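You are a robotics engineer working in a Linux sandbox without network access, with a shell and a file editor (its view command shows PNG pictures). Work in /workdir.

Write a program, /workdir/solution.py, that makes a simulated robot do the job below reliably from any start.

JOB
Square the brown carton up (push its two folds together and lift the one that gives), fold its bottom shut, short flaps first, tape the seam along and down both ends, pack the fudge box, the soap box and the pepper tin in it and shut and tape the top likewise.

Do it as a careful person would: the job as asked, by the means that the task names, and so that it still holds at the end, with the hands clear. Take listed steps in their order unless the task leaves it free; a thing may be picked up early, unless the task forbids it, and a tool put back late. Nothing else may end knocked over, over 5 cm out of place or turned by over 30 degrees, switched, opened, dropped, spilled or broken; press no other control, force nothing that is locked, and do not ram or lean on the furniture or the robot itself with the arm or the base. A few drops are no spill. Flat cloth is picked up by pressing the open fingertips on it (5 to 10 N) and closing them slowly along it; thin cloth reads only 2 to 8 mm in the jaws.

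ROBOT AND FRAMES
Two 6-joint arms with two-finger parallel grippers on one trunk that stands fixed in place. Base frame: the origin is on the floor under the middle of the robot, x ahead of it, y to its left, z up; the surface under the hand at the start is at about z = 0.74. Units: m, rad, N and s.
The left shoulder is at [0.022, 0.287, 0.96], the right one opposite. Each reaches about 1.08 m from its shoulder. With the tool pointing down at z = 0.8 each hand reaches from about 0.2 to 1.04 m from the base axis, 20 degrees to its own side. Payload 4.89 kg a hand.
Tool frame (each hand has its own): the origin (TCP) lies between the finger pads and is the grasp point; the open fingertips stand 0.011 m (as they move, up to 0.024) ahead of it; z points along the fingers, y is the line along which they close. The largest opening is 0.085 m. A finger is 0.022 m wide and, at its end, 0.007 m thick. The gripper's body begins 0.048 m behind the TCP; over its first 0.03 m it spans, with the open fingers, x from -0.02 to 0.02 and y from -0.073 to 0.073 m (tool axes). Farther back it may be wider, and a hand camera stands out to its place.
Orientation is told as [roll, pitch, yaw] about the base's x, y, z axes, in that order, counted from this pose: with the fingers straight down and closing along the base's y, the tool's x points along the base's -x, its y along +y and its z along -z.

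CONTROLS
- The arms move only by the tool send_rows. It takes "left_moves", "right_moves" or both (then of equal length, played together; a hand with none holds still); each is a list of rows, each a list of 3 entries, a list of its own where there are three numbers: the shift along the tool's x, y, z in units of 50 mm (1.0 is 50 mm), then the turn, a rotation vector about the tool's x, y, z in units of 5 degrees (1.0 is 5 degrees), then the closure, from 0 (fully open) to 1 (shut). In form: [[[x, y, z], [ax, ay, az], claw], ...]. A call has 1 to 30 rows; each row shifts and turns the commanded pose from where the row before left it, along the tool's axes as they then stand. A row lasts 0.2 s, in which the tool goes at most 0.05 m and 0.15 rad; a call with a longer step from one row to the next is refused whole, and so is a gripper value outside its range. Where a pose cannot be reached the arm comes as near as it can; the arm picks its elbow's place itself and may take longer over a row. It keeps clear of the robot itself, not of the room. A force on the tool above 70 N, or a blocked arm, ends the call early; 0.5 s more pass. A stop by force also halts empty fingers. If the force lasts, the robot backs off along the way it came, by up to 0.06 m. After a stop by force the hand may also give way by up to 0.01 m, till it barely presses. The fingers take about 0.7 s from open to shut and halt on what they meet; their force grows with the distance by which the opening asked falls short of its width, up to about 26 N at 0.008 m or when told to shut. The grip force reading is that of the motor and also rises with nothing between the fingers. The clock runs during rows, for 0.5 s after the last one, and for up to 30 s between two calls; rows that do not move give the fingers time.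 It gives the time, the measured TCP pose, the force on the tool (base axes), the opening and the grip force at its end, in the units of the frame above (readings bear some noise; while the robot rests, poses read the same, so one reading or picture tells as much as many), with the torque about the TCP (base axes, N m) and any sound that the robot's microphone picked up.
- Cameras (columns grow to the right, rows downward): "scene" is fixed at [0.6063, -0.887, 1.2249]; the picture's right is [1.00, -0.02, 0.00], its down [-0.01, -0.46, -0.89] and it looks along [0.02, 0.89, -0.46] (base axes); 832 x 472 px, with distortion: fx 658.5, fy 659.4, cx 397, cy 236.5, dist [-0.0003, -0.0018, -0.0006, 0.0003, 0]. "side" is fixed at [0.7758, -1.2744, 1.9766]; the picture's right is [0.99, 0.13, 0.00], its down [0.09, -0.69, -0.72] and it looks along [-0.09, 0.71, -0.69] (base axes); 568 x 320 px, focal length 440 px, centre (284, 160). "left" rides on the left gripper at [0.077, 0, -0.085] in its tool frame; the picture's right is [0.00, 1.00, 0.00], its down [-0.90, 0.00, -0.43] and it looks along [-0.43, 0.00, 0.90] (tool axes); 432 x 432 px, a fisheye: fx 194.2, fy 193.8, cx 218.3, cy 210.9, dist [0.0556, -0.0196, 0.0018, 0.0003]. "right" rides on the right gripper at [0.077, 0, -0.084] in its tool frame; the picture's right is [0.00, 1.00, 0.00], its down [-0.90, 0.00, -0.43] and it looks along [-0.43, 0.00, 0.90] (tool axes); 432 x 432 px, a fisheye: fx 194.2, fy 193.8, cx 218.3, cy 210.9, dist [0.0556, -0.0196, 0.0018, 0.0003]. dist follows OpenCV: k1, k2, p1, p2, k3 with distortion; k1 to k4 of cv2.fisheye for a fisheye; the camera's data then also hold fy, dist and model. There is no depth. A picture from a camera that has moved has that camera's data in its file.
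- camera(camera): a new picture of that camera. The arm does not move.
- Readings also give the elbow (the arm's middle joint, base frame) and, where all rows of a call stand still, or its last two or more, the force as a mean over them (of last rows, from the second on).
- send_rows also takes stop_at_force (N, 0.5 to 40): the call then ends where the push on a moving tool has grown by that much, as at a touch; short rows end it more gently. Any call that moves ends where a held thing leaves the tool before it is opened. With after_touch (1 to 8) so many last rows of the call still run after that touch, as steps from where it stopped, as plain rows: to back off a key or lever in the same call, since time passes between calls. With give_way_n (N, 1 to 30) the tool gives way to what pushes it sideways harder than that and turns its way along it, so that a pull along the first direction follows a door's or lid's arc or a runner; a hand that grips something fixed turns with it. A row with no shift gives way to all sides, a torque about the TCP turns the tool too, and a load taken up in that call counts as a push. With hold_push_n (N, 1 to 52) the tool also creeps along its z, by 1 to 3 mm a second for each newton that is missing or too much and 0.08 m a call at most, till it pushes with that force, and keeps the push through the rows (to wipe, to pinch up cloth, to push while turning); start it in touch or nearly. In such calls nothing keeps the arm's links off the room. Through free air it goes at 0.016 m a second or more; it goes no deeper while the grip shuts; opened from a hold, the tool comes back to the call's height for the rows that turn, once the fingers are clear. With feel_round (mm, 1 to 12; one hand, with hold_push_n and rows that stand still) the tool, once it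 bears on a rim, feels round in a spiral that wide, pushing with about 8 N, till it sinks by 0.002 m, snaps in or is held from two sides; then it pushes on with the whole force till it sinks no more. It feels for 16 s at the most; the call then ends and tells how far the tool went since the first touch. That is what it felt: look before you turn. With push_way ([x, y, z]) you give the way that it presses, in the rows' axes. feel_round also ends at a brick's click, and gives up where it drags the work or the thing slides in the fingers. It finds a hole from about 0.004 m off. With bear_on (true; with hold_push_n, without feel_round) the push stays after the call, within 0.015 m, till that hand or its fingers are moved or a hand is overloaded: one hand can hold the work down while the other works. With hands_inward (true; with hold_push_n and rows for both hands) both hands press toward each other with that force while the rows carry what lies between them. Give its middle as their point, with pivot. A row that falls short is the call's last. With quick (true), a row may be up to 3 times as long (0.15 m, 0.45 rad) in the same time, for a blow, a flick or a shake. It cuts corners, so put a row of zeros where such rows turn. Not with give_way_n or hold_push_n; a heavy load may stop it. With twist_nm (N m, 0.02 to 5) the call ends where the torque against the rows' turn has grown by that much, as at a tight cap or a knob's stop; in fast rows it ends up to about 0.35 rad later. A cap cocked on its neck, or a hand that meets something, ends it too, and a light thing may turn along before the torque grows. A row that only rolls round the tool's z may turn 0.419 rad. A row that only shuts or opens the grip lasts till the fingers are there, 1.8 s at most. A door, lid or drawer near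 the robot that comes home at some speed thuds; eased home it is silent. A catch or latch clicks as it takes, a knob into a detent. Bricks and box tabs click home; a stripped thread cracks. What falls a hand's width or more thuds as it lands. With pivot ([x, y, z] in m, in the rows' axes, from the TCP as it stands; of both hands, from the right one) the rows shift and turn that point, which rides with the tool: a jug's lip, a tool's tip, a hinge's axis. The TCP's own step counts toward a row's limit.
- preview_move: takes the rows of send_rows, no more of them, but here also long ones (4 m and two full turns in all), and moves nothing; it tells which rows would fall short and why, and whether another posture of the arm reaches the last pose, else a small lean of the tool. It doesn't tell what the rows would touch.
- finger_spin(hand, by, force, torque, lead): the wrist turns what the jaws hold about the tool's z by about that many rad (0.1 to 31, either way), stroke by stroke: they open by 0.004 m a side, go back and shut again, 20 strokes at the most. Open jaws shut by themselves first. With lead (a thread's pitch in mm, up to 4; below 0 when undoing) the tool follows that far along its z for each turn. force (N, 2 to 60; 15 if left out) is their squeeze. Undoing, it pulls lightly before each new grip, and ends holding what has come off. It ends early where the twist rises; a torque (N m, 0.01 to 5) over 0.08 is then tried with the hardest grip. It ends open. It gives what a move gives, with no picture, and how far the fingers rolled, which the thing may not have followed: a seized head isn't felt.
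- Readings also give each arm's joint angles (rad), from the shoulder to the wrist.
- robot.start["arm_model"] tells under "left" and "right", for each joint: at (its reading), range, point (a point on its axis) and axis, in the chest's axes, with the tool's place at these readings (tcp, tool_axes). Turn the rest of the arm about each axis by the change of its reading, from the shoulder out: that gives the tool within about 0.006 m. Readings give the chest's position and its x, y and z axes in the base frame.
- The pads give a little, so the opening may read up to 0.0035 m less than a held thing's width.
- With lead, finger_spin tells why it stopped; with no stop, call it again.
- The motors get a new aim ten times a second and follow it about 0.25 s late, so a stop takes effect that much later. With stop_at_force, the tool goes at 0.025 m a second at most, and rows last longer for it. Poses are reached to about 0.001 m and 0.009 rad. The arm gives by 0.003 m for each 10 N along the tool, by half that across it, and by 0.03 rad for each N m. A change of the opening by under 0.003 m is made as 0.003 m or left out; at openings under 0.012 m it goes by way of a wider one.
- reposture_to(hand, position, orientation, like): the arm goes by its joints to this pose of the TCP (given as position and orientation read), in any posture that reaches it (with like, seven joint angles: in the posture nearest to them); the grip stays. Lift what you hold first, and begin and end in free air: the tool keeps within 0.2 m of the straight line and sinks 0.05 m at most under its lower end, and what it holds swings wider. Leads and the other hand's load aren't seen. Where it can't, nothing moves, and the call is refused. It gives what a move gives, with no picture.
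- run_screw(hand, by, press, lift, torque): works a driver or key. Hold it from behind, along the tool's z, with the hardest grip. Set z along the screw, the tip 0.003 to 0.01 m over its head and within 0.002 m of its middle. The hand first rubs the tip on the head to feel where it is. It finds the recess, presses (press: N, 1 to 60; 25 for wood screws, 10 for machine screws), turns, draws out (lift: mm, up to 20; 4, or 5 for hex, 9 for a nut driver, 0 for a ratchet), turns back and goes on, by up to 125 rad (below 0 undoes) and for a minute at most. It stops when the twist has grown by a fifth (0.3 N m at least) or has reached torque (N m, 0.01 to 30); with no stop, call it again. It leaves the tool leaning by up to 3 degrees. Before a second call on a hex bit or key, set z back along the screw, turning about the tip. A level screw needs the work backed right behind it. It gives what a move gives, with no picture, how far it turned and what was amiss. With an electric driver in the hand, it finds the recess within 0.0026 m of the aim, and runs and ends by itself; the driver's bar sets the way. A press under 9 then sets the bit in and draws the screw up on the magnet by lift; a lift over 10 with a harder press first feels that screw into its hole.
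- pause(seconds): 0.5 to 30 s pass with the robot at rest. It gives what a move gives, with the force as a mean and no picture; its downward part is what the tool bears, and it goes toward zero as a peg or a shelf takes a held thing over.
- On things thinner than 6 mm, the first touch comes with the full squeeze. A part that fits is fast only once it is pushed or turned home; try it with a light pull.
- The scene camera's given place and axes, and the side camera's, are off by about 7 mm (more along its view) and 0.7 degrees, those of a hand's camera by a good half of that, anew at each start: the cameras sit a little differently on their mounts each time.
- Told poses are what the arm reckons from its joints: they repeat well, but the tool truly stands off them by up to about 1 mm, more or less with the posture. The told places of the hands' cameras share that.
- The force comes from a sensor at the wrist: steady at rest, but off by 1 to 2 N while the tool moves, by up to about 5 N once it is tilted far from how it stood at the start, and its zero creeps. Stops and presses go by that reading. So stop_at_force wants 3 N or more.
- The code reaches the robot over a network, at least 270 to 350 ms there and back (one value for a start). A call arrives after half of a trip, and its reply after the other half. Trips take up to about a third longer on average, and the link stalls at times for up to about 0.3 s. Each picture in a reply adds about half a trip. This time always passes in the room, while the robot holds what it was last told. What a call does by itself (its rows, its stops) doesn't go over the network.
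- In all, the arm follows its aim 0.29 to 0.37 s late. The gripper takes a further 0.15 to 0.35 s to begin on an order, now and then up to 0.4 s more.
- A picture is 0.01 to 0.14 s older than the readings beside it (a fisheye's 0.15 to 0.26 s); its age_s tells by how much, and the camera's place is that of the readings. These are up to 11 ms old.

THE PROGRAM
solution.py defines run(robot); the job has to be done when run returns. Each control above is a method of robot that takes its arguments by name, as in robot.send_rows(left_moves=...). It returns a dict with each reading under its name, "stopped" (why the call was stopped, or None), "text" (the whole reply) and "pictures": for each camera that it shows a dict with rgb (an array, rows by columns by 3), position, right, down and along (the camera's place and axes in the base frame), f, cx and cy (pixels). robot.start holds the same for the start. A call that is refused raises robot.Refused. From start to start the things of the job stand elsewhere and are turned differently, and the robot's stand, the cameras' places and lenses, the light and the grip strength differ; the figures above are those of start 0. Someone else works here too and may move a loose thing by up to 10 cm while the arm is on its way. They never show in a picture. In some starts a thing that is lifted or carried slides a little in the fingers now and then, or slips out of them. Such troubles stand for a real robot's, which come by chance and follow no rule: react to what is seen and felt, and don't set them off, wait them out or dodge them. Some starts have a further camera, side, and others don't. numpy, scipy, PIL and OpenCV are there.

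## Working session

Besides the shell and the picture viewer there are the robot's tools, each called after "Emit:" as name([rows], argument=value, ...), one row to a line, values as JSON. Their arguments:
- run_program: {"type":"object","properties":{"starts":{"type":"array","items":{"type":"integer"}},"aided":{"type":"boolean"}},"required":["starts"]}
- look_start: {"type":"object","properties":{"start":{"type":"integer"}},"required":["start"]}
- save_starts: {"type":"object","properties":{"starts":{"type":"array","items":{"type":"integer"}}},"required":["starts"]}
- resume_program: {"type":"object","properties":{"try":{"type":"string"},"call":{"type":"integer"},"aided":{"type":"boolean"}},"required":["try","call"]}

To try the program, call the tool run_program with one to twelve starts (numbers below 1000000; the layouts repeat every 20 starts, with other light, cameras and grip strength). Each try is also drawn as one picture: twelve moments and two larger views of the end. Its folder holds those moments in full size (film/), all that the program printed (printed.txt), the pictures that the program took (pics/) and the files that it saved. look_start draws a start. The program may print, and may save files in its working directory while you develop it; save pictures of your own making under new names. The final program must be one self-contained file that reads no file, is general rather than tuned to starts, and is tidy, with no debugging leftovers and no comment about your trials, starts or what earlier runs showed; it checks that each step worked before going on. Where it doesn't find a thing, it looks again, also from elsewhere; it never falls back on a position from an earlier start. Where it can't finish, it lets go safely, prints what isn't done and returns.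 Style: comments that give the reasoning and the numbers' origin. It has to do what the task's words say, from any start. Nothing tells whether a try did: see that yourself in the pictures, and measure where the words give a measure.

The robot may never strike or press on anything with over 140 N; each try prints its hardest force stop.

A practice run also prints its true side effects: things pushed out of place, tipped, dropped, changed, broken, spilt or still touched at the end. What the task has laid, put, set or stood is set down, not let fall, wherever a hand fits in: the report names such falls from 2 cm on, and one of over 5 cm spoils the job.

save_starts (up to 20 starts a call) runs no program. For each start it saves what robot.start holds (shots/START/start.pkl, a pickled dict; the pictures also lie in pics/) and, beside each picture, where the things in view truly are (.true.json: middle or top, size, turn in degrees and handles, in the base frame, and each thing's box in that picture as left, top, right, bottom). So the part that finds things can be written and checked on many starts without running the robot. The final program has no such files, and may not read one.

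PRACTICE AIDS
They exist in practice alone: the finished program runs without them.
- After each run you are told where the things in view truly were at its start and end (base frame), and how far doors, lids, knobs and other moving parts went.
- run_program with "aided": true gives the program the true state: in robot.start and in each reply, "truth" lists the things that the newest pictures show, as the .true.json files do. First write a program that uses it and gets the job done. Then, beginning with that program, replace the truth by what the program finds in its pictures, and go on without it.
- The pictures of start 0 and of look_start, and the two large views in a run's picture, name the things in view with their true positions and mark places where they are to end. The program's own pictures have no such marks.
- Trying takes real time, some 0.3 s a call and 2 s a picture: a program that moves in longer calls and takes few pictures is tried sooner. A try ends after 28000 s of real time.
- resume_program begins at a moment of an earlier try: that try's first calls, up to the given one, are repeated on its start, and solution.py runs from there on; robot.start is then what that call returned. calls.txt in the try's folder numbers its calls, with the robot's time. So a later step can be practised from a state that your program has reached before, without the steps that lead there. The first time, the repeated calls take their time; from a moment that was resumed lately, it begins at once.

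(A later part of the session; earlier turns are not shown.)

```bash
cd /workdir && cat src/c_vision.py src/d_things.py
```

```text
# -------------------------------------------------------------------- vision
# Things are found by laying a wire model over the hand cameras' pictures: first a
# search over all places that the thing may have, then a fit to the edges.

class View:
    """A hand camera's picture, made ready for measuring."""

    def __init__(self, picture, mount=np.zeros(6), wood=None):
        self.picture, self.wood = picture, wood
        self.remount(mount)
        rgb = np.asarray(picture['rgb'], np.float32)
        # Logarithms make a contrast the same in light and shade and under any colour cast.
        self.sharp, self.soft = (np.log(cv2.GaussianBlur(rgb, (0, 0), s) + 8) for s in (0.7, 1.5))
        rows, columns = np.indices(rgb.shape[:2])
        # The black gripper fills the picture from the fingertips down; the lens ends at 1.1 rad.
        bright = np.exp(self.sharp.max(-1))
        black = (bright < 0.3 * np.percentile(bright, 95)) & (rows > picture['cy'] - 10)
        black = cv2.morphologyEx(black.astype(np.uint8), cv2.MORPH_OPEN, np.ones((7, 7)))
        clear = cv2.dilate(black, np.ones((9, 9))) == 0
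        clear &= np.hypot(columns - picture['cx'], rows - picture['cy']) < 1.12 * picture['f']
        self.clear = cv2.erode(clear.astype(np.float32), np.ones((5, 5)), borderValue=0)

    def remount(self, mount):
        """Corrects the told camera by a shift and a turn in its own axes."""
        told = np.array([self.picture[k] for k in ('right', 'down', 'along')], float)
        self.eye = self.picture['position'] + mount[:3] @ told
        self.axes = turn(mount[3:]).T @ told

    def pixels(self, points):
        p = self.picture
        x, y, z = np.moveaxis((points - self.eye) @ self.axes.T, -1, 0)
        r = np.hypot(x, y) + 1e-9
        angle = np.arctan2(r, z)
        scale = angle * np.polyval([*p['dist'][3::-1], 1], np.minimum(angle * angle, 2)) / r
        return np.stack([p['cx'] + p['f'] * scale * x, p['cy'] + p['fy'] * scale * y], -1)

    def tints(self, points):
        """Red and blue against green at some points, and whether each point is in sight."""
        pixels = self.pixels(points)
        colour = sample(self.soft, pixels)
        return colour[..., [0, 2]] - colour[..., [1]], sample(self.clear, pixels) > 0.5


def sample(image, pixels):
    flat = np.asarray(pixels, np.float32).reshape(1, -1, 2)
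    # cv2.remap takes under 32768 points in a row.
    parts = [cv2.remap(image, flat[:, i:i + 32000], None, cv2.INTER_LINEAR)[0]
             for i in range(0, flat.shape[1], 32000)]
    return np.concatenate(parts).reshape(pixels.shape[:-1] + image.shape[2:])


def ring(corners):
    return list(zip(corners, np.roll(corners, -1, 0)))


def rectangle(length, width, height, x=0.0, y=0.0):
    return np.array([[x + a * length / 2, y + b * width / 2, height]
                     for a, b in ((-1, -1), (1, -1), (1, 1), (-1, 1))])


def circle(radius, height, x=0.0, y=0.0):
    a = np.arange(16) * np.pi / 8
    return np.c_[x + radius * np.cos(a), y + radius * np.sin(a), np.full(16, height)]


class Shape:
    """Edges and dark lines cut into short pieces, and the faces that may hide them."""

    def __init__(self, edges, lines=(), faces=(), piece=0.025, faint=0.1):
        self.faint = faint
        middles, halves, dark = [], [], []
        for is_line, group in enumerate((edges, lines)):
            for a, b in group:
                a, b = np.array(a, float), np.array(b, float)
                n = max(1, round(norm(b - a) / piece))
                middles += [a + (b - a) * (k + 0.5) / n for k in range(n)]
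                halves += [(b - a) / (2 * n)] * n
                dark += [is_line] * n
        self.middles, self.halves, self.dark = np.array(middles), np.array(halves), np.array(dark, bool)
        self.faces = [np.array(f, float) for f in faces]

    def seen_from(self, eye):
        """Which pieces an eye (in the shape's axes) sees; a face does not hide its own rim."""
        rays = self.middles - eye
        seen = norm(np.cross(unit(rays), unit(self.halves))) > 0.25
        for a, b, _, d in self.faces:
            normal = np.cross(b - a, d - a)
            t = ((a - eye) @ normal) / (rays @ normal + 1e-12)
            hit = eye + t[:, None] * rays - a
            within = [np.abs(hit @ e / (e @ e) - 0.5) < 0.5 for e in (b - a, d - a)]
            seen &= ~(within[0] & within[1] & (t > 0) & ((1 - t) * norm(rays) > 0.006))
        return seen

    def lay(self, view, places, seen):
        """Middle, half length and normal of the pieces in a picture, for one or many places."""
        places = np.asarray(places)[..., None, :]
        a, b = (view.pixels(to_base(places, (self.middles + s * self.halves)[seen])) for s in (-0.7, 0.7))
        along = (b - a) / 2
        return (a + b) / 2, along, along[..., ::-1] * [1, -1] / (norm(along)[..., None] + 1e-6)


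def strength(left, middle, right, dark, faint):
    """From 0 to 1: how well three colours across a piece make an edge, or a dark line."""
    step = norm(left - right) / np.sqrt(3)
    dip = np.maximum(np.minimum(left.mean(-1), right.mean(-1)) - middle.mean(-1), 0)
    contrast = np.where(dark, 2 * dip, step) ** 2
    return contrast / (contrast + faint ** 2)


def rough_scores(shape, views, places):
    """How well the shape lies on edges at each place, with about 3 pixels of play."""
    total, count = np.zeros(len(places)), np.zeros(len(places))
    for view in views:
        seen = shape.seen_from(to_own(np.mean(places, 0), view.eye))
        for i in range(0, len(places), 4000):
            middle, along, normal = shape.lay(view, places[i:i + 4000], seen)
            colours = [sum(sample(view.soft, middle + s * along + k * normal) for s in (-1, 1)) / 2
                       for k in (-3, 0, 3)]
            clear = sample(view.clear, middle)
            total[i:i + 4000] += (clear * strength(*colours, shape.dark[seen], shape.faint)).sum(1)
            count[i:i + 4000] += clear.sum(1)
    # Twenty pieces of a poor score are added, so that a place half out of sight cannot win.
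    return (total + 20 * 0.2) / (count + 20)


def edge_marks(shape, view, place, play):
    """For each piece in sight: the best edge within play pixels across it, and its strength."""
    seen = shape.seen_from(to_own(place, view.eye))
    seen[seen] = sample(view.clear, shape.lay(view, place, seen)[0]) > 0.5 if seen.any() else []
    if not seen.any():
        return seen, np.zeros((0, 2)), np.zeros((0, 2)), np.zeros(0)
    middle, along, normal = shape.lay(view, place, seen)
    offsets = span(play + 2, 0.25)
    points = middle[:, None] + offsets[:, None] * normal[:, None]
    colour = np.mean([sample(view.sharp, points + s * along[:, None]) for s in (-1, -0.5, 0, 0.5, 1)], 0)
    dark = shape.dark[seen][:, None, None]
    before, after = np.where(dark, colour[:, :-16], colour[:, 3:-13]), np.where(dark, colour[:, 16:], colour[:, 13:-3])
    score = strength(before, colour[:, 8:-8], after, dark[..., 0], shape.faint)
    # Of the peaks, a fair one close by is preferred to a stronger one farther off.
    offsets, score = offsets[9:-9], score[:, 1:-1] * (score[:, 1:-1] >= np.maximum(score[:, :-2], score[:, 2:]))
    best = np.argmax(score * np.exp(-0.5 * (offsets / play) ** 2), 1)
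    return seen, middle + offsets[best][:, None] * normal, normal, score[np.arange(len(best)), best]


def fit(shape, views, place):
    """Pulls the shape onto the nearest edges. Gives the place, its score and the pieces in sight."""
    place = np.array(place, float)
    for play in (5, 3, 2):
        marks = [(view, *edge_marks(shape, view, place, play)) for view in views]

        def misses(p):
            off = [((shape.lay(view, p, seen)[0] - mark) * normal).sum(1) for view, seen, mark, normal, _ in marks]
            return np.concatenate(off)

        weight, start = np.concatenate([m[4] for m in marks]), place
        # The weak pull towards the start holds what the edges leave free, as a tin's yaw.
        place = least_squares(lambda p: np.r_[misses(p) * weight, (p - start) * [30, 30, 5]], place,
                              loss='cauchy', f_scale=play / 4, x_scale=[0.001, 0.001, 0.01], max_nfev=8).x
    hits = weight * np.exp(-0.5 * misses(place) ** 2)
    return place, (hits.sum() + 5 * 0.2) / (len(hits) + 5), len(hits)


def search(shape, views, places, bonus=0.0, tries=6):
    """The best fit, started from the few best places that lie apart."""
    scores = rough_scores(shape, views, places) + bonus
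    extra = np.broadcast_to(bonus, scores.shape)
    found = []
    for _ in range(min(tries, len(places))):
        i = np.argmax(scores)
        place, score, count = fit(shape, views, places[i])
        found.append((score + extra[i], place, score, count))
        scores[(norm(places[:, :2] - places[i, :2]) < 0.015) & (np.abs(places[:, 2] - places[i, 2]) < 0.1)] = -9
    return max(found, key=lambda f: f[0])[1:]


# Colours are judged against the table's wood, which takes out the camera's cast.
COLOURS = {'brown': lambda r, b: (np.abs(r) < 0.15) & (np.abs(b) < 0.12),
           'red': lambda r, b: (r > 0.25) & (b > -0.1),
           'orange': lambda r, b: (r > 0.08) & (b < -0.2),
           'blue': lambda r, b: b - r > 0.58,
           'pale': lambda r, b: (b > 0.1) & (r < 0) & (b - r < 0.7)}


def share(colour, views, places, points):
    """The share of a thing's points that have a colour, for each place that it may have."""
    points = to_base(np.asarray(places)[..., None, :], points)
    hits = count = 0
    for view in views:
        tint, clear = view.tints(points)
        hits = hits + (COLOURS[colour](*np.moveaxis(tint - view.wood, -1, 0)) & clear)
        count = count + clear
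    return np.where(count > 0, hits / np.maximum(count, 1), 0.2).mean(-1)       # 0.2 where none sees it


def around(place, reach, swing, step=0.007, turn_step=0.05):
    return place + grid(span(reach, step), span(reach, step), span(swing, turn_step))


def calibrate(views):
    """How one hand's camera truly sits, from its pictures at different turns of the wrist.

    The pictures are drawn as maps of one level plane. A corner has to lie at the same
    place in all of them, but for the parallax of its own height.
    """
    level, cell, cells = TABLE + 0.02, 0.0015, 560
    origin = np.r_[views[-1].eye[:2] - cells * cell / 2, level]

    def points(uv):
        return origin + np.concatenate([uv * cell, 0 * uv[..., :1]], -1)

    maps = []
    for view in views:
        pixels = view.pixels(points(np.indices((cells, cells)).T))
        grey = sample(view.sharp, pixels).mean(-1)
        grey = np.clip(128 + 150 * (grey - cv2.GaussianBlur(grey, (0, 0), 8)), 0, 255).astype(np.uint8)
        maps.append((grey, cv2.erode((sample(view.clear, pixels) > 0.9).astype(np.uint8), np.ones((19, 19)))))
    pairs = []
    for (i, (a, clear_a)), (j, (b, clear_b)) in itertools.combinations(enumerate(maps), 2):
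        here = cv2.goodFeaturesToTrack(a, 250, 0.02, 9, mask=clear_a & clear_b, blockSize=7)
        if here is None:
            continue
        there = cv2.calcOpticalFlowPyrLK(a, b, here, None, winSize=(17, 17), maxLevel=3)[0]
        back, found, unlike = cv2.calcOpticalFlowPyrLK(b, a, there, None, winSize=(17, 17), maxLevel=3)
        good = ((norm(back - here) < 0.4) & (found > 0) & (unlike < 12))[:, 0]
        rays = [(points(uv[good, 0]) - views[k].eye) @ views[k].axes.T for k, uv in ((i, here), (j, there))]
        pairs.append((views[i], views[j], *rays))

    def misses(mount):
        for view in views:
            view.remount(mount)
        out = []
        for a, b, rays_a, rays_b in pairs:
            ra, rb = (r / -r[:, 2:] for r in (rays_a @ a.axes, rays_b @ b.axes))
            miss = (a.eye + ra * (a.eye[2] - level) - b.eye - rb * (b.eye[2] - level))[:, :2]
            miss *= (a.picture['position'][2] - level) / (a.eye[2] - level)     # or lower would seem better
            # A corner may lie 0.03 m off the plane; tracking is good to about 0.7 mm.
            parallax = 0.03 * (ra - rb)[:, :2]
            way = unit(parallax + 1e-9)
            out += [(miss * way).sum(1) / np.hypot(0.0007, norm(parallax)),
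                    (miss[:, 0] * way[:, 1] - miss[:, 1] * way[:, 0]) / 0.0007]
        return np.concatenate(out)

    spread = np.array([0.004] * 3 + [0.008] * 3)       # of the mounts, as told
    mount = np.zeros(6)
    for scale in (10, 5, 2, 1, 1):
        trust = 1 / np.hypot(1, misses(mount) / scale)
        mount = least_squares(lambda m: np.r_[trust * misses(m), 2 * m / spread], mount, x_scale=spread).x
    return mount, int((np.abs(misses(mount)) < 1.5).sum()), len(misses(mount))


# ---------------------------------------------------------------- the things
# Sizes are measured in the pictures and by touch. A thing's x axis is its long one.

def block(length, width, height, foot):
    top, bottom = rectangle(length, width, foot + height), rectangle(length, width, foot)
    sides = [[a, b, d, c] for (a, b), (c, d) in zip(ring(top), ring(bottom))]
    return Shape(ring(top) * 2 + ring(bottom) + list(zip(top, bottom)), faces=[top] + sides, piece=0.02)


# The table's place is its near left corner: x along the near edge, y towards the wall.
TABLE_RIM = Shape([([0, 0, 0], [0.92, 0, 0]), ([0, 0, 0], [0, 0.42, 0]),
                   ([0.925, 0, 0], [0.925, 0.3, 0])], piece=0.04)

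# The flat carton's place is its middle. Its slots lie 0.17 m from the left fold.
FLAT = Shape(ring(rectangle(0.409, 0.270, 0.006)),
             [([-0.035, s * 0.055, 0.013], [-0.035, s * 0.134, 0.013]) for s in (-1, 1)] * 2
             + [([-0.2, s * 0.049, 0.01], [0.2, s * 0.049, 0.01]) for s in (-1, 1)])

# The tape gun lies on its side, x from the handle to the nose.
GUN = Shape(ring(rectangle(0.125, 0.019, 0.044, -0.0865, -0.0165)) * 2 + ring(circle(0.037, 0.054, 0.038, 0.01))
            + ring(circle(0.053, 0.053, 0.038, 0.01)) + ring(circle(0.012, 0.054, 0.1415, -0.0495)[::2]))
GUN_RED = np.vstack([grid(np.arange(-0.14, -0.03, 0.015), [-0.0165], [0.044]), circle(0.025, 0.054, 0.038, 0.01)[::2]])

BOARD = 0.009       # the thickness of the board that the goods stand on
GOODS = {'pepper tin': ('red', (0.055, 0.055, 0.039)), 'soap box': ('blue', (0.085, 0.054, 0.034)),
         'fudge box': ('pale', (0.12, 0.055, 0.036))}


def find_table(views):
    places = grid(np.arange(0.05, 0.5, 0.012), np.arange(-0.2, 0.5, 0.012), rad(np.arange(-105, 11, 2)))
    # The top is brighter than its dark rim and the floor beside it.
    near, left = np.arange(0.03, 0.9, 0.1), np.arange(0.03, 0.4, 0.06)
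    sides = [np.vstack([grid(near, [d], [0]), grid([d], left, [0]), grid([0.925 - d], left[:3], [0])])
             for d in (0.015, -0.025)]
    brighter = 0
    for view in views:
        inner, outer = (view.pixels(to_base(places[:, None], points)) for points in sides)
        step = sample(view.soft, inner)[..., 0] - sample(view.soft, outer)[..., 0]
        brighter += ((step > 0.2) * sample(view.clear, inner)).mean(1) / len(views)
    likely = np.argsort(-brighter)[:3000]
    return search(TABLE_RIM, views, places[likely], brighter[likely], tries=10)


def wood_tint(views, table):
    tints = [view.tints(to_base(table, grid(np.arange(0.3, 0.7, 0.01), np.arange(0.02, 0.3, 0.01), [0])))
             for view in views]
    return np.median(np.vstack([tint[clear] for tint, clear in tints]), 0)


def free_depth(views, table):
    """How far from its near edge the middle of the table is free of the leaflet behind."""
    depths = np.arange(0.22, 0.5, 0.005)
    first = []
    for x in (0.4, 0.47, 0.54, 0.61):
        pale = share('pale', views, [moved(table, x, y) for y in depths], grid(span(0.03, 0.01), [0, 0.01], [0]))
        first.append(depths[np.argmax(np.r_[pale[:-1] > 0.6, True])])
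    return min(first)


def find_flat(views, places):
    brown = share('brown', views, places, grid(span(0.18, 0.09), span(0.11, 0.11), [0.008]))
    likely = brown > brown.max() - 0.15
    return search(FLAT, views, places[likely], 0.3 * brown[likely])


def find_gun(views, spots):
    """spots are places where its red hub may be."""
    spots = spots[np.argsort(-share('red', views, spots, circle(0.025, 0.054)[::2]))[:150]]
    places = np.array([moved((x, y, yaw), -0.038, -0.01) for x, y, _ in spots for yaw in span(np.pi, 0.06)])
    red = share('red', views, places, GUN_RED)
    likely = np.argsort(-red)[:800]
    return search(GUN, views, places[likely], 0.5 * red[likely])


def goods_shape(name, foot):
    size = GOODS[name][1]
    if name == 'pepper tin':
        return Shape(ring(circle(size[0] / 2, foot + size[2])))
    return block(*size, foot)


def find_goods(name, views, spots, foot=BOARD):
    """spots are places where its middle may be."""
    colour, (length, width, height) = GOODS[name]
    # Glare whitens a top in some views, so the colour only narrows the search.
    like = share(colour, views, spots, np.vstack([circle(r, foot + height)[::2] for r in (0.01, 0.021)]))
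    likely = like >= 0.6 * like.max()
    yaws = [0] if name == 'pepper tin' else np.arange(0, np.pi, 0.09)
    places = np.array([(x, y, yaw) for x, y, _ in spots[likely] for yaw in yaws])
    place, score, count = search(goods_shape(name, foot), views, places, 0.3 * np.repeat(like[likely], len(yaws)))
    return place, score * (like.max() > 0.25), count


def find_board(views, goods):
    middle = np.median([place[:2] for place in goods.values()], 0)
    places = around(np.r_[middle, goods['fudge box'][2]], 0.06, 0.5, 0.008, 0.06)
    pale = share('pale', views, places, grid([-0.07, 0.07], span(0.15, 0.05), [BOARD]))
    return search(Shape(ring(rectangle(0.16, 0.33, BOARD))), views, places, 0.5 * pale, tries=3)


# The squared carton's place is the middle of its walls. Half sizes, over the 3.5 mm card:
HALF_LENGTH, HALF_WIDTH, HALF_HEIGHT = 0.1235, 0.0885, 0.0525
FLAP = 0.0855
# For each pair of flaps: how far its hinges are from the middle, sideways and upwards.
SHORT_HINGE, LONG_HINGE = (0.1218, 0.0465), (0.0868, 0.0505)
# The flaps' angles in degrees (short ones, long ones) at one end of the carton.
OPEN, SHORTS_IN, AJAR, SHUT = (0, 0), (90, 0), (90, 52), (90, 90)


def carton_level(lower):
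    """The height of the middle when the carton stands on an end, or lies (None)."""
    return {None: HALF_WIDTH, OPEN: LONG_HINGE[1] + FLAP, SHUT: HALF_HEIGHT + 0.001}[lower]


def carton_top(upper, lower, lying):
    if lying:
        return 2 * HALF_WIDTH
    return carton_level(lower) + LONG_HINGE[1] + FLAP * np.cos(rad(upper[1]))


def carton_shape(upper, lower, lying=False, skew=0.0):
    """When it lies, its upper end faces -y. With skew (degrees) the short walls lean to -x."""
    faces, edges = [], []
    for out, along, half, across, (aside, height), which in ((EX, EY, HALF_LENGTH, HALF_WIDTH, SHORT_HINGE, 0),
                                                             (EY, EX, HALF_WIDTH, HALF_LENGTH, LONG_HINGE, 1)):
        for s in (-1, 1):
            wall = [s * half * out + a * across * along + b * height * Z
                    for a, b in ((-1, -1), (1, -1), (1, 1), (-1, 1))]
            faces.append(wall)
            edges += [wall[1:3], wall[::3]] * which
            for up, end in ((1, upper), (-1, lower)):
                reach = FLAP * lean(-s * out, end[which]) * [1, 1, up]
                a, b = (s * aside * out + t * (across - 0.004) * along + up * height * Z for t in (-1, 1))
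                faces.append([a, b, b + reach, a + reach])
                edges += [(a + reach, b + reach)] * (end != SHUT) + [(a, b)] * (end[which] > 0)
                edges += [(a, a + reach), (b, b + reach)] * which * (end != SHUT)
    frame = np.array([EX, lean(-EX, skew), -EY] if lying else [EX, EY, Z])
    middle = carton_level(None if lying else lower) * frame[1 if lying else 2] * [0, 0, 1]
    return Shape(np.array(edges) @ frame + middle, faces=np.array(faces) @ frame + middle, piece=0.03)
```

```bash
cd /workdir && cat src/e_poses.py
```

```text
# --------------------------------------------------------- the hands' poses
# Pure geometry, shared by the planning and the moves. Angles here are in degrees.

HALF_OPEN, HALF_OPEN_TIP = 0.45, 0.0212     # a closure, and how far the tips then stand ahead of the TCP
FINGER = 0.011                              # half a finger's width
HALF_FLAT, SHORT_WALL = 0.205, 0.17


def tip_pose(tip, up, camera_side, closure=HALF_OPEN):
    """The pose that has the fingertips at a point and the hand along up from there."""
    ahead = np.interp(closure, [0, HALF_OPEN, 1], [0.011, HALF_OPEN_TIP, 0.024])
    return tip + ahead * up, tool(-up, camera_side), closure


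def vantage(hand, target, distance, tilt, bearing=0.0, roll=0.0):
    """The camera looks at a target from its own shoulder's side, past the fingers."""
    home = SHOULDER[hand] - target
    side = axes((0, 0, np.arctan2(home[1], home[0]) + rad(bearing)))[0]
    up = lean(side, tilt)
    rotation = turn(rad(roll) * up) @ tool(-up, side)
    return target + distance * up - rotation @ CAMERA, rotation, 0.0


def on_flat(flat, height):
    """Both hands over the flat carton's walls, to slide it."""
    x = axes(flat)[0]
    return {hand: tip_pose(spot(flat, s * 0.12, 0, height), lean(s * x, 5), s * x) for hand, s in SIDE.items()}


def at_folds(flat, out, height=0.003):
    """Both hands beside the flat carton's two folds, the cameras turned away from it."""
    x = axes(flat)[0]
    return {hand: tip_pose(spot(flat, s * (HALF_FLAT + FINGER + out), 0, height), Z, s * x)
            for hand, s in SIDE.items()}


def leaning_back(touching, x):
    """The left hand leans 14 degrees about its tips' inner edge, to make room for the rising wall."""
    edge = touching[0] + FINGER * x - HALF_OPEN_TIP * Z
    q = turn(rad(14) * np.cross(x, Z))
    return edge + q @ (touching[0] - edge) + 0.003 * Z, q @ touching[1]


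def raising(touching, x, angle):
    """The right hand carries its fold round the arc of the short wall.

    The creases give at 20 to 30 N, which takes 26 mm of the arms' and the card's spring;
    higher up little is needed. The hand leans over the fold, so that it cannot slip under.
    """
    fold = np.r_[(touching[0] - FINGER * x)[:2], TABLE + 0.0125]
    hinge = fold - SHORT_WALL * x - 0.009 * Z
    squeeze = np.interp(angle, [3, 6, 15, 30, 45, 70, 85, 100, 120], [26, 24, 12, 4, 2, 3, 5, 5, 2]) / 1000
    over = np.interp(angle, [20, 80, 135], [0, 45, 55])
    point = (hinge + (SHORT_WALL - squeeze) * lean(x, 90 - angle)
             + np.interp(angle, [3, 45], [0, 0.0035]) * lean(x, 90 - over))
    q = turn(rad(over) * np.cross(x, Z))
    return point + q @ (touching[0] - fold), q @ touching[1]


CLAMP = 0.005       # how far the hands aim inside the walls; that makes about 19 N


def clamping(hand, place, level, pitch, out):
    """A hand on the middle of its short wall, leaning 22 degrees clear of the flaps."""
    x, y = axes(place)
    x = SIDE[hand] * x
    up = np.cos(rad(22)) * lean(y, pitch) + np.sin(rad(22)) * x
    edge = spot(place, 0, 0, level) + (HALF_LENGTH + out) * x
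    return tip_pose(edge + FINGER * tool(-up, x)[:, 0], up, x, 0.2)


def carrying(hand, pitch, start, end, high, turned):
    """A hand's way from beside the carton at start to beside it at end, each a place and a level.

    The yaw changes last: with its hand pitched far, the right wrist's last joint is near its end.
    """
    places = np.linspace(start[0], np.r_[end[0][:2], start[0][2]], 10)
    return ([clamping(hand, *start, pitch, out) for out in (0.03, -CLAMP)]
            + [clamping(hand, place, high, pitch + turned * k / 9, -CLAMP) for k, place in enumerate(places)]
            + [clamping(hand, end[0], level, pitch + turned, out)
               for level, out in ((high, -CLAMP), (end[1] + 0.012, -CLAMP), (end[1], 0.03))])


def over_walls(place, top):
    x = axes(place)[0]
    return {hand: tip_pose(spot(place, s * (HALF_LENGTH + 0.04), 0, top + 0.03), Z, s * x, 0.2) for hand, s in SIDE.items()}


def on_flap(middle, out, hinge, angle, radius, leant):
    """Fingertips on a flap's outer face, radius from its hinge."""
    normal, up = lean(out, 90 - angle), lean(out, leant)
    across = FINGER * abs(tool(-up, out)[:, 0] @ normal)
    tip = middle + hinge[0] * out + hinge[1] * Z + radius * lean(-out, angle) + (0.002 + across) * normal
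    return tip_pose(tip, up, out)


def on_short_flaps(place, level, angle):
    """Near the middle the hands lean apart, or they would meet."""
    leant = np.interp(angle, [0, 60, 140, 152], [0, 11, 11, 8])
    return {hand: on_flap(spot(place, 0, 0, level), s * axes(place)[0], SHORT_HINGE, angle, 0.062, leant)
            for hand, s in SIDE.items()}


def on_long_flaps(place, level, angle):
    """The left hand has the far flap and the right hand the near one."""
    leant = np.interp(angle, [0, 60, 90], [0, 14, 16])
    return {hand: on_flap(spot(place, 0, 0, level), -s * axes(place)[1], LONG_HINGE, angle, 0.058, leant)
            for hand, s in SIDE.items()}


def astride(place, level, above):
    """The left hand, open, with a finger on each long flap and room for the gun on its right."""
    x = axes(place)[0]
    return tip_pose(spot(place, -0.02, 0, level + HALF_HEIGHT + above), lean(-x, 10), -x, 0.0)


def beside_tape(place, level, above, x=0.05, y=0.05):
    """The left hand on the far flap, behind the gun."""
    far = axes(place)[1]
    return tip_pose(spot(place, x, y, level + HALF_HEIGHT + above), lean(far, 12), far, 0.3)


def out_of_the_way(place, level):
    """The left hand while the gun goes by."""
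    return beside_tape(place, level, 0.05, -0.02, 0.12)


# In the gun's own axes, from the middle of its width: the grip and the roller's axle.
# Gripped at 45 degrees, it can be picked up lying and used nose down.
GUN_MID = 0.029
GUN_GRIP = np.array([-0.052, -0.017, 0.002]), tool(EX - Z, EX + Z)
ROLLER = np.array([0.1415, -0.0495, 0])
GUN_BALLS = np.array([[u, -0.017, 0, 0.017] for u in np.arange(-0.14, -0.02, 0.02)]
                     + [[0.038, 0.01, 0, 0.055], [0.105, -0.028, 0, 0.025], [0.135, -0.045, 0, 0.022]])
# The nose's angle from straight down, towards +x. The blade follows the roller and touches
# a wall at 42 degrees or less; it clears the carton's edge from 56 on.
NOSE_START, NOSE_END, NOSE_CUT = -10, 58, 30


def on_gun(gun, above=0.0, grip=GUN_GRIP):
    frame = np.array([*axes(gun), Z]).T
    return spot(gun, 0, 0, GUN_MID + above) + frame @ grip[0], frame @ grip[1]


def of_gun(pose, points):
    """Where points of the gun are while the hand holds it at a pose."""
    return pose[0] + (points - GUN_GRIP[0]) @ (pose[1] @ GUN_GRIP[1].T).T


def gun_balls(pose):
    return np.c_[of_gun(pose, GUN_BALLS[:, :3]), GUN_BALLS[:, 3]]


def rolling(place, level, x, z, nose, grip=GUN_GRIP):
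    """The right hand, when the roller's axle is at (x, z) from the carton's middle, over the seam."""
    along, across = axes(place)
    forward = -lean(-along, nose)
    frame = np.c_[forward, np.cross(-across, forward), -across]
    return spot(place, x, 0, level + z) + frame @ (grip[0] - ROLLER), frame @ grip[1]


def give(nose):
    """How far the roller gives way (m per N, in x and z): the arm's own 0.2 mm, and 0.034 rad per N m."""
    u, v, _ = ROLLER - GUN_GRIP[0]
    c, s = np.cos(rad(nose)), np.sin(rad(nose))
    lever = np.array([u * c - v * s, u * s + v * c])
    return 0.0002 * np.eye(2) + 0.034 * np.outer(lever, lever)


# The roller's axle goes 14 mm outside these points (x, z), which rounds the carton's
# edges and the step at the long flaps' ends. With each: the outward direction from +x,
# the nose's angle and the force. The tape starts and ends 65 mm below the top.
EDGE_X, EDGE_Z, ROUND, LEG_Z = 0.1215, 0.0505, 0.014, -0.0125
UP_THE_END = ([(EDGE_X, z, 0, NOSE_START, 6.5) for z in (LEG_Z, 0.005, 0.025, 0.045)]
              + [(EDGE_X, EDGE_Z, angle, NOSE_START, 5) for angle in (25, 45, 65, 90)]
              + [(x, EDGE_Z, 90, NOSE_START, 8) for x in (0.11, 0.095, 0.078, 0.06)])
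ALONG_THE_TOP = [(x, EDGE_Z, 90, nose, 8) for x, nose in ((0.04, -10), (0.015, -10), (-0.01, -3), (-0.035, 8),
                                                          (-0.06, 21), (-0.085, 35), (-0.105, 48))]
DOWN_THE_END = ([(-EDGE_X, EDGE_Z, angle, NOSE_END, 5) for angle in (90, 115, 135, 160, 180)]
                + [(-EDGE_X, z, 180, NOSE_END, 6.5) for z in (0.035, 0.02, 0.003, LEG_Z)])


# The short flaps must be bent far down to stay shut, and only a strip 0.07 m wide across
# the carton's middle is out of their way. So the fudge goes on the floor there, and the soap
# and the tin on the fudge. For each: its y in the carton, the height of its foot, the side
# (+y or -y) that the camera is on, how far from its middle it is gripped and how far the
# hand leans. The last three keep the camera and the wrist off the long flaps.
PACKING = {'fudge box': (0.0, 0.004, 1, -0.028, 0), 'soap box': (-0.036, 0.04, 1, 0.004, 0),
           'pepper tin': (0.043, 0.04, -1, 0.0, 8)}
CARRY_HEIGHT = 0.22     # of their feet, 30 mm over the open flaps


def on_goods(name, place, foot, aside=0.0):
    """The left hand on one of the goods, its camera on the side of the place's +x."""
    x, (*_, offset, leant) = axes(place)[0], PACKING[name]
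    return spot(place, offset, aside, foot + GOODS[name][1][2] - 0.006), tool(-lean(x, leant), x)


def packed(name, place):
    y, _, side, _, _ = PACKING[name]
    return moved(place, 0, y, side * np.pi / 2)


# ------------------------------------------------------------------ planning

def best(candidates, margins, enough=0.015):
    """The first candidate whose least margin is enough, else the one where it is greatest."""
    choice, top = None, -np.inf
    for candidate in candidates:
        least = np.inf
        for margin in margins(candidate):
            least = min(least, margin)
            if least <= top:
                break
        if least > top:
            choice, top = candidate, least
        if top >= enough:
            break
    return choice, top


def nearest_first(places, place):
    # A radian moves the carton's ends by about 0.2 m.
    return places[np.argsort(norm((places - place) * [1, 1, 0.2]))]


class Room:
    """What the arms must keep clear of, and the choice of places to work at."""

    def __init__(self, table, depth=0.33):
        self.table, self.depth = table, depth
        self.gun = self.board = None
        self.goods = {}

    def gap_to_fixed(self, body):
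        d = self.depth
        blocks = [([0, 0, -0.05], [0.93, 0.7, 0]),                  # the table
                  ([0.93, -0.16, -0.05], [2, 0.7, 0.04]),           # the next one, with its things
                  ([0.19, d, 0], [0.8, 0.7, 0.1]),                  # the leaflet, which leans back
                  ([0.19, d + 0.035, 0], [0.8, 0.7, 0.19]), ([0.19, d + 0.07, 0], [0.8, 0.7, 0.27]),
                  ([0, 0.44, 0], [0.3, 0.7, 0.13]),                 # the bag
                  ([0, 0.41, 0.62], [2, 0.7, 0.72]), ([-0.5, 0.69, 0], [2, 0.8, 1])]    # a shelf and the wall
        stand = [([-0.11, -0.56, -0.1], [0.17, 0.56, 0.06]), ([-0.12, -0.05, 0], [-0.02, 0.05, 0.7]),
                 ([-0.12, -0.125, 0.66], [0.02, 0.125, 0.8])]         # the robot's beam, mast and head
        return min(gap_to_blocks(body, self.table, blocks), gap_to_blocks(body, np.zeros(3), stand))

    def gap_to_loose(self, body, gun=True):
        gaps = [1.0]
        for name, place in self.goods.items():
            half = np.array(GOODS[name][1]) / [2, 2, 1] + BOARD * Z
            gaps.append(gap_to_blocks(body, place, [(-half, half)]))
        if self.board is not None:
            gaps.append(gap_to_blocks(body, self.board, [([-0.08, -0.165, 0], [0.08, 0.165, BOARD])]))
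        if gun and self.gun is not None:
            gaps.append(gap(body, gun_balls(on_gun(self.gun))))
        return min(gaps)

    def margin(self, poses, with_gun=False, apart_by=0.045):
        """By how much some poses, held at one time, are in reach and clear; below 0 if not."""
        margins, bodies = [], {}
        for hand, pose in poses.items():
            q = joints(hand, pose)
            if q is None:
                return -1.0
            bodies[hand] = balls(hand, q)
            if hand == 'right' and with_gun:
                bodies[hand] = np.vstack([bodies[hand], gun_balls(pose)[:-2]])
            # A tenth of a radian to a stretched arm or a joint's end counts as a centimetre.
            margins += [0.1 * min(q[2] - 0.25, (q - JOINT_MIN).min(), (JOINT_MAX - q).min()),
                        self.gap_to_fixed(bodies[hand]) - 0.01,
                        self.gap_to_loose(np.vstack([bodies[hand], fingers(pose)]), not with_gun) + 0.003]
        if len(bodies) == 2:
            margins.append(gap(*bodies.values()) - apart_by)
        return min(margins)

    def standing_margins(self, place, half_width=HALF_WIDTH, half_length=HALF_LENGTH):
        rim = to_base(place, grid(span(half_length, half_length / 8), span(half_width, half_width / 6), [0.02]))
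        yield to_own(self.table, spot(place))[1] - HALF_WIDTH - 0.02
        yield self.depth - to_own(self.table, rim)[:, 1].max()
        yield self.gap_to_loose(np.c_[rim, np.full(len(rim), 0.012)]) + 0.005

    def squaring_margins(self, flat):
        x, touching = axes(flat)[0], at_folds(flat, 0)
        yield from self.standing_margins(flat, 0.135, HALF_FLAT)
        yield self.margin(at_folds(flat, 0.012))
        yield self.margin(at_folds(flat, 0.012, 0.12))
        yield self.margin({'left': leaning_back(touching['left'], x), 'right': raising(touching['right'], x, 88)})
        yield self.margin({'right': raising(touching['right'], x, 135)})
        tube = moved(flat, -SHORT_WALL / 2)
        yield to_own(self.table, spot(tube))[1] - HALF_WIDTH - 0.02
        yield self.margin(over_walls(tube, 2 * HALF_WIDTH))

    def work_margins(self, place, lower):
        """The margins of all that is done to the carton's upper end at a place, one at a time."""
        level = carton_level(lower)
        yield to_own(self.table, to_base(place, rectangle(2 * HALF_LENGTH, 2 * HALF_WIDTH, 0)))[:, 1].min()
        yield from self.standing_margins(place)
        holding = beside_tape(place, level, 0)
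        for x, z, nose in ((-0.135, 0.06, NOSE_END), (-0.137, -0.015, NOSE_END), (-0.105, 0.065, NOSE_END - 10),
                           (-0.165, -0.015, NOSE_CUT)):
            yield self.margin({'left': holding, 'right': rolling(place, level, x, z, nose)}, True)
        yield self.margin({'left': astride(place, level, 0),
                           'right': rolling(place, level, 0.07, 0.065, NOSE_START)}, True, 0.01)
        yield self.margin({'right': rolling(place, level, 0.17, 0, NOSE_START)}, True)
        for name in self.goods if lower == SHUT else ():
            for foot in (PACKING[name][1], CARRY_HEIGHT):
                yield self.margin({'left': on_goods(name, packed(name, place), foot)})
        for poses in (over_walls(place, carton_top(OPEN, lower, False)), on_short_flaps(place, level + 0.08, -25),
                      on_short_flaps(place, level, 110),
                      on_long_flaps(place, level + 0.075, -15), on_long_flaps(place, level, -15),
                      on_long_flaps(place, level, 90)):
            yield self.margin(poses, apart_by=0.02)

    def places_near(self, wish):
        spots = grid(np.arange(0.34, 0.57, 0.02), np.arange(0.11, 0.24, 0.02), rad(np.arange(-60, -9, 5)))
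        places = np.c_[to_base(self.table, spots * [1, 1, 0])[:, :2], spots[:, 2]]
        return np.vstack([wish, nearest_first(places, wish)])

    def work_place(self, lower):
        """Best, the carton stands about mid-table with its length 25 degrees off the robot's ahead."""
        wish = np.r_[spot(self.table, 0.44, 0.15)[:2], rad(-25)]
        place, margin = best(self.places_near(wish), lambda place: self.work_margins(place, lower), 0.012)
        require(margin > -0.01, 'there is no room to work on the carton')
        return place

    def carrying_plan(self, start, end, high, turned):
        """For both hands the way with the most upright pitch that has room, and the least margin."""
        pitches = sorted(range(-85, 35 - turned // 2, 5), key=lambda pitch: abs(pitch + turned / 2))
        keys = (11, -1, 0, 12, 2, 3, 4, 5, 6, 7, 9) if turned else (-1, 0, 2, 12)
        ways, least = {}, 1.0
        for hand in HANDS[::-1]:
            ways[hand], margin = best((carrying(hand, pitch, start, end, high, turned) for pitch in pitches),
                                      lambda way: (self.margin({h: w[k] for h, w in {**ways, hand: way}.items()})
                                                   for k in keys), min(least, 0.015))
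            least = min(least, margin)
            if least < -0.01:
                break
        return ways, least

    def landing(self, start, wish, level, high, turned):
        """Where to set the carton down: as near to a wish as both arms' reach allows."""
        def margins(place):
            yield from self.standing_margins(place, 0.136 if level == HALF_WIDTH else HALF_WIDTH)
            yield self.margin(over_walls(place, level + 0.136))
            yield self.carrying_plan(start, (place, level), high, turned)[1]

        return best(self.places_near(wish)[:100], margins, 0.006)

    def turning_place(self, level, then, high):
        """Where the carton can be turned without moving it."""
        def margins(place):
            yield from self.standing_margins(place, 0.136)
            yield self.carrying_plan((place, level), (place, then), high, 90)[1]

        return best(self.places_near(np.r_[spot(self.table, 0.46, 0.17)[:2], rad(-50)]), margins, 0.012)[0]

    def watching(self, target, hands=HANDS):
        """Cameras on a target from two sides, as far back as the room allows."""
        bearing = {'left': 0, 'right': 50}
        options = ({hand: vantage(hand, target, distance, tilt, bearing[hand] * part) for hand in hands}
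                   for distance in (0.42, 0.38) for tilt in (42, 32) for part in (1, 0.5))
        return best(options, lambda poses: [self.margin(poses)])[0]

    def surveying(self):
        """Each camera over its half of the table, at three turns and tilts of the wrist."""
        for tilt, bearing, roll in ((22, -40, -25), (22, 40, 25), (10, 0, 0)):
            options = ({hand: vantage(hand, spot(self.table, x, y), 0.35, tilt, bearing, roll)
                        for hand, x in zip(HANDS, (0.24, 0.66))} for y in (0.18, 0.14, 0.1, 0.06))
            yield best(options, lambda poses: [self.margin(poses)])[0]

    def way_to_pick(self, name, place):
        """The turn of the hand, and how far aside of the middle it comes down, so that it has room."""
        turns = span(np.pi, np.pi / 6) if name == 'pepper tin' else [0, np.pi]
        outward = unit(spot(place) - SHOULDER['left'])
        places = sorted((moved(place, yaw=yaw) for yaw in turns), key=lambda p: axes(p)[0] @ outward)
        return best(((p, aside) for aside in (0, -0.009, 0.009) for p in places),
                    lambda way: (self.margin({'left': on_goods(name, way[0], foot, way[1]) + (0,)})
                                 for foot in (BOARD, CARRY_HEIGHT)), 0.005)[0]
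```

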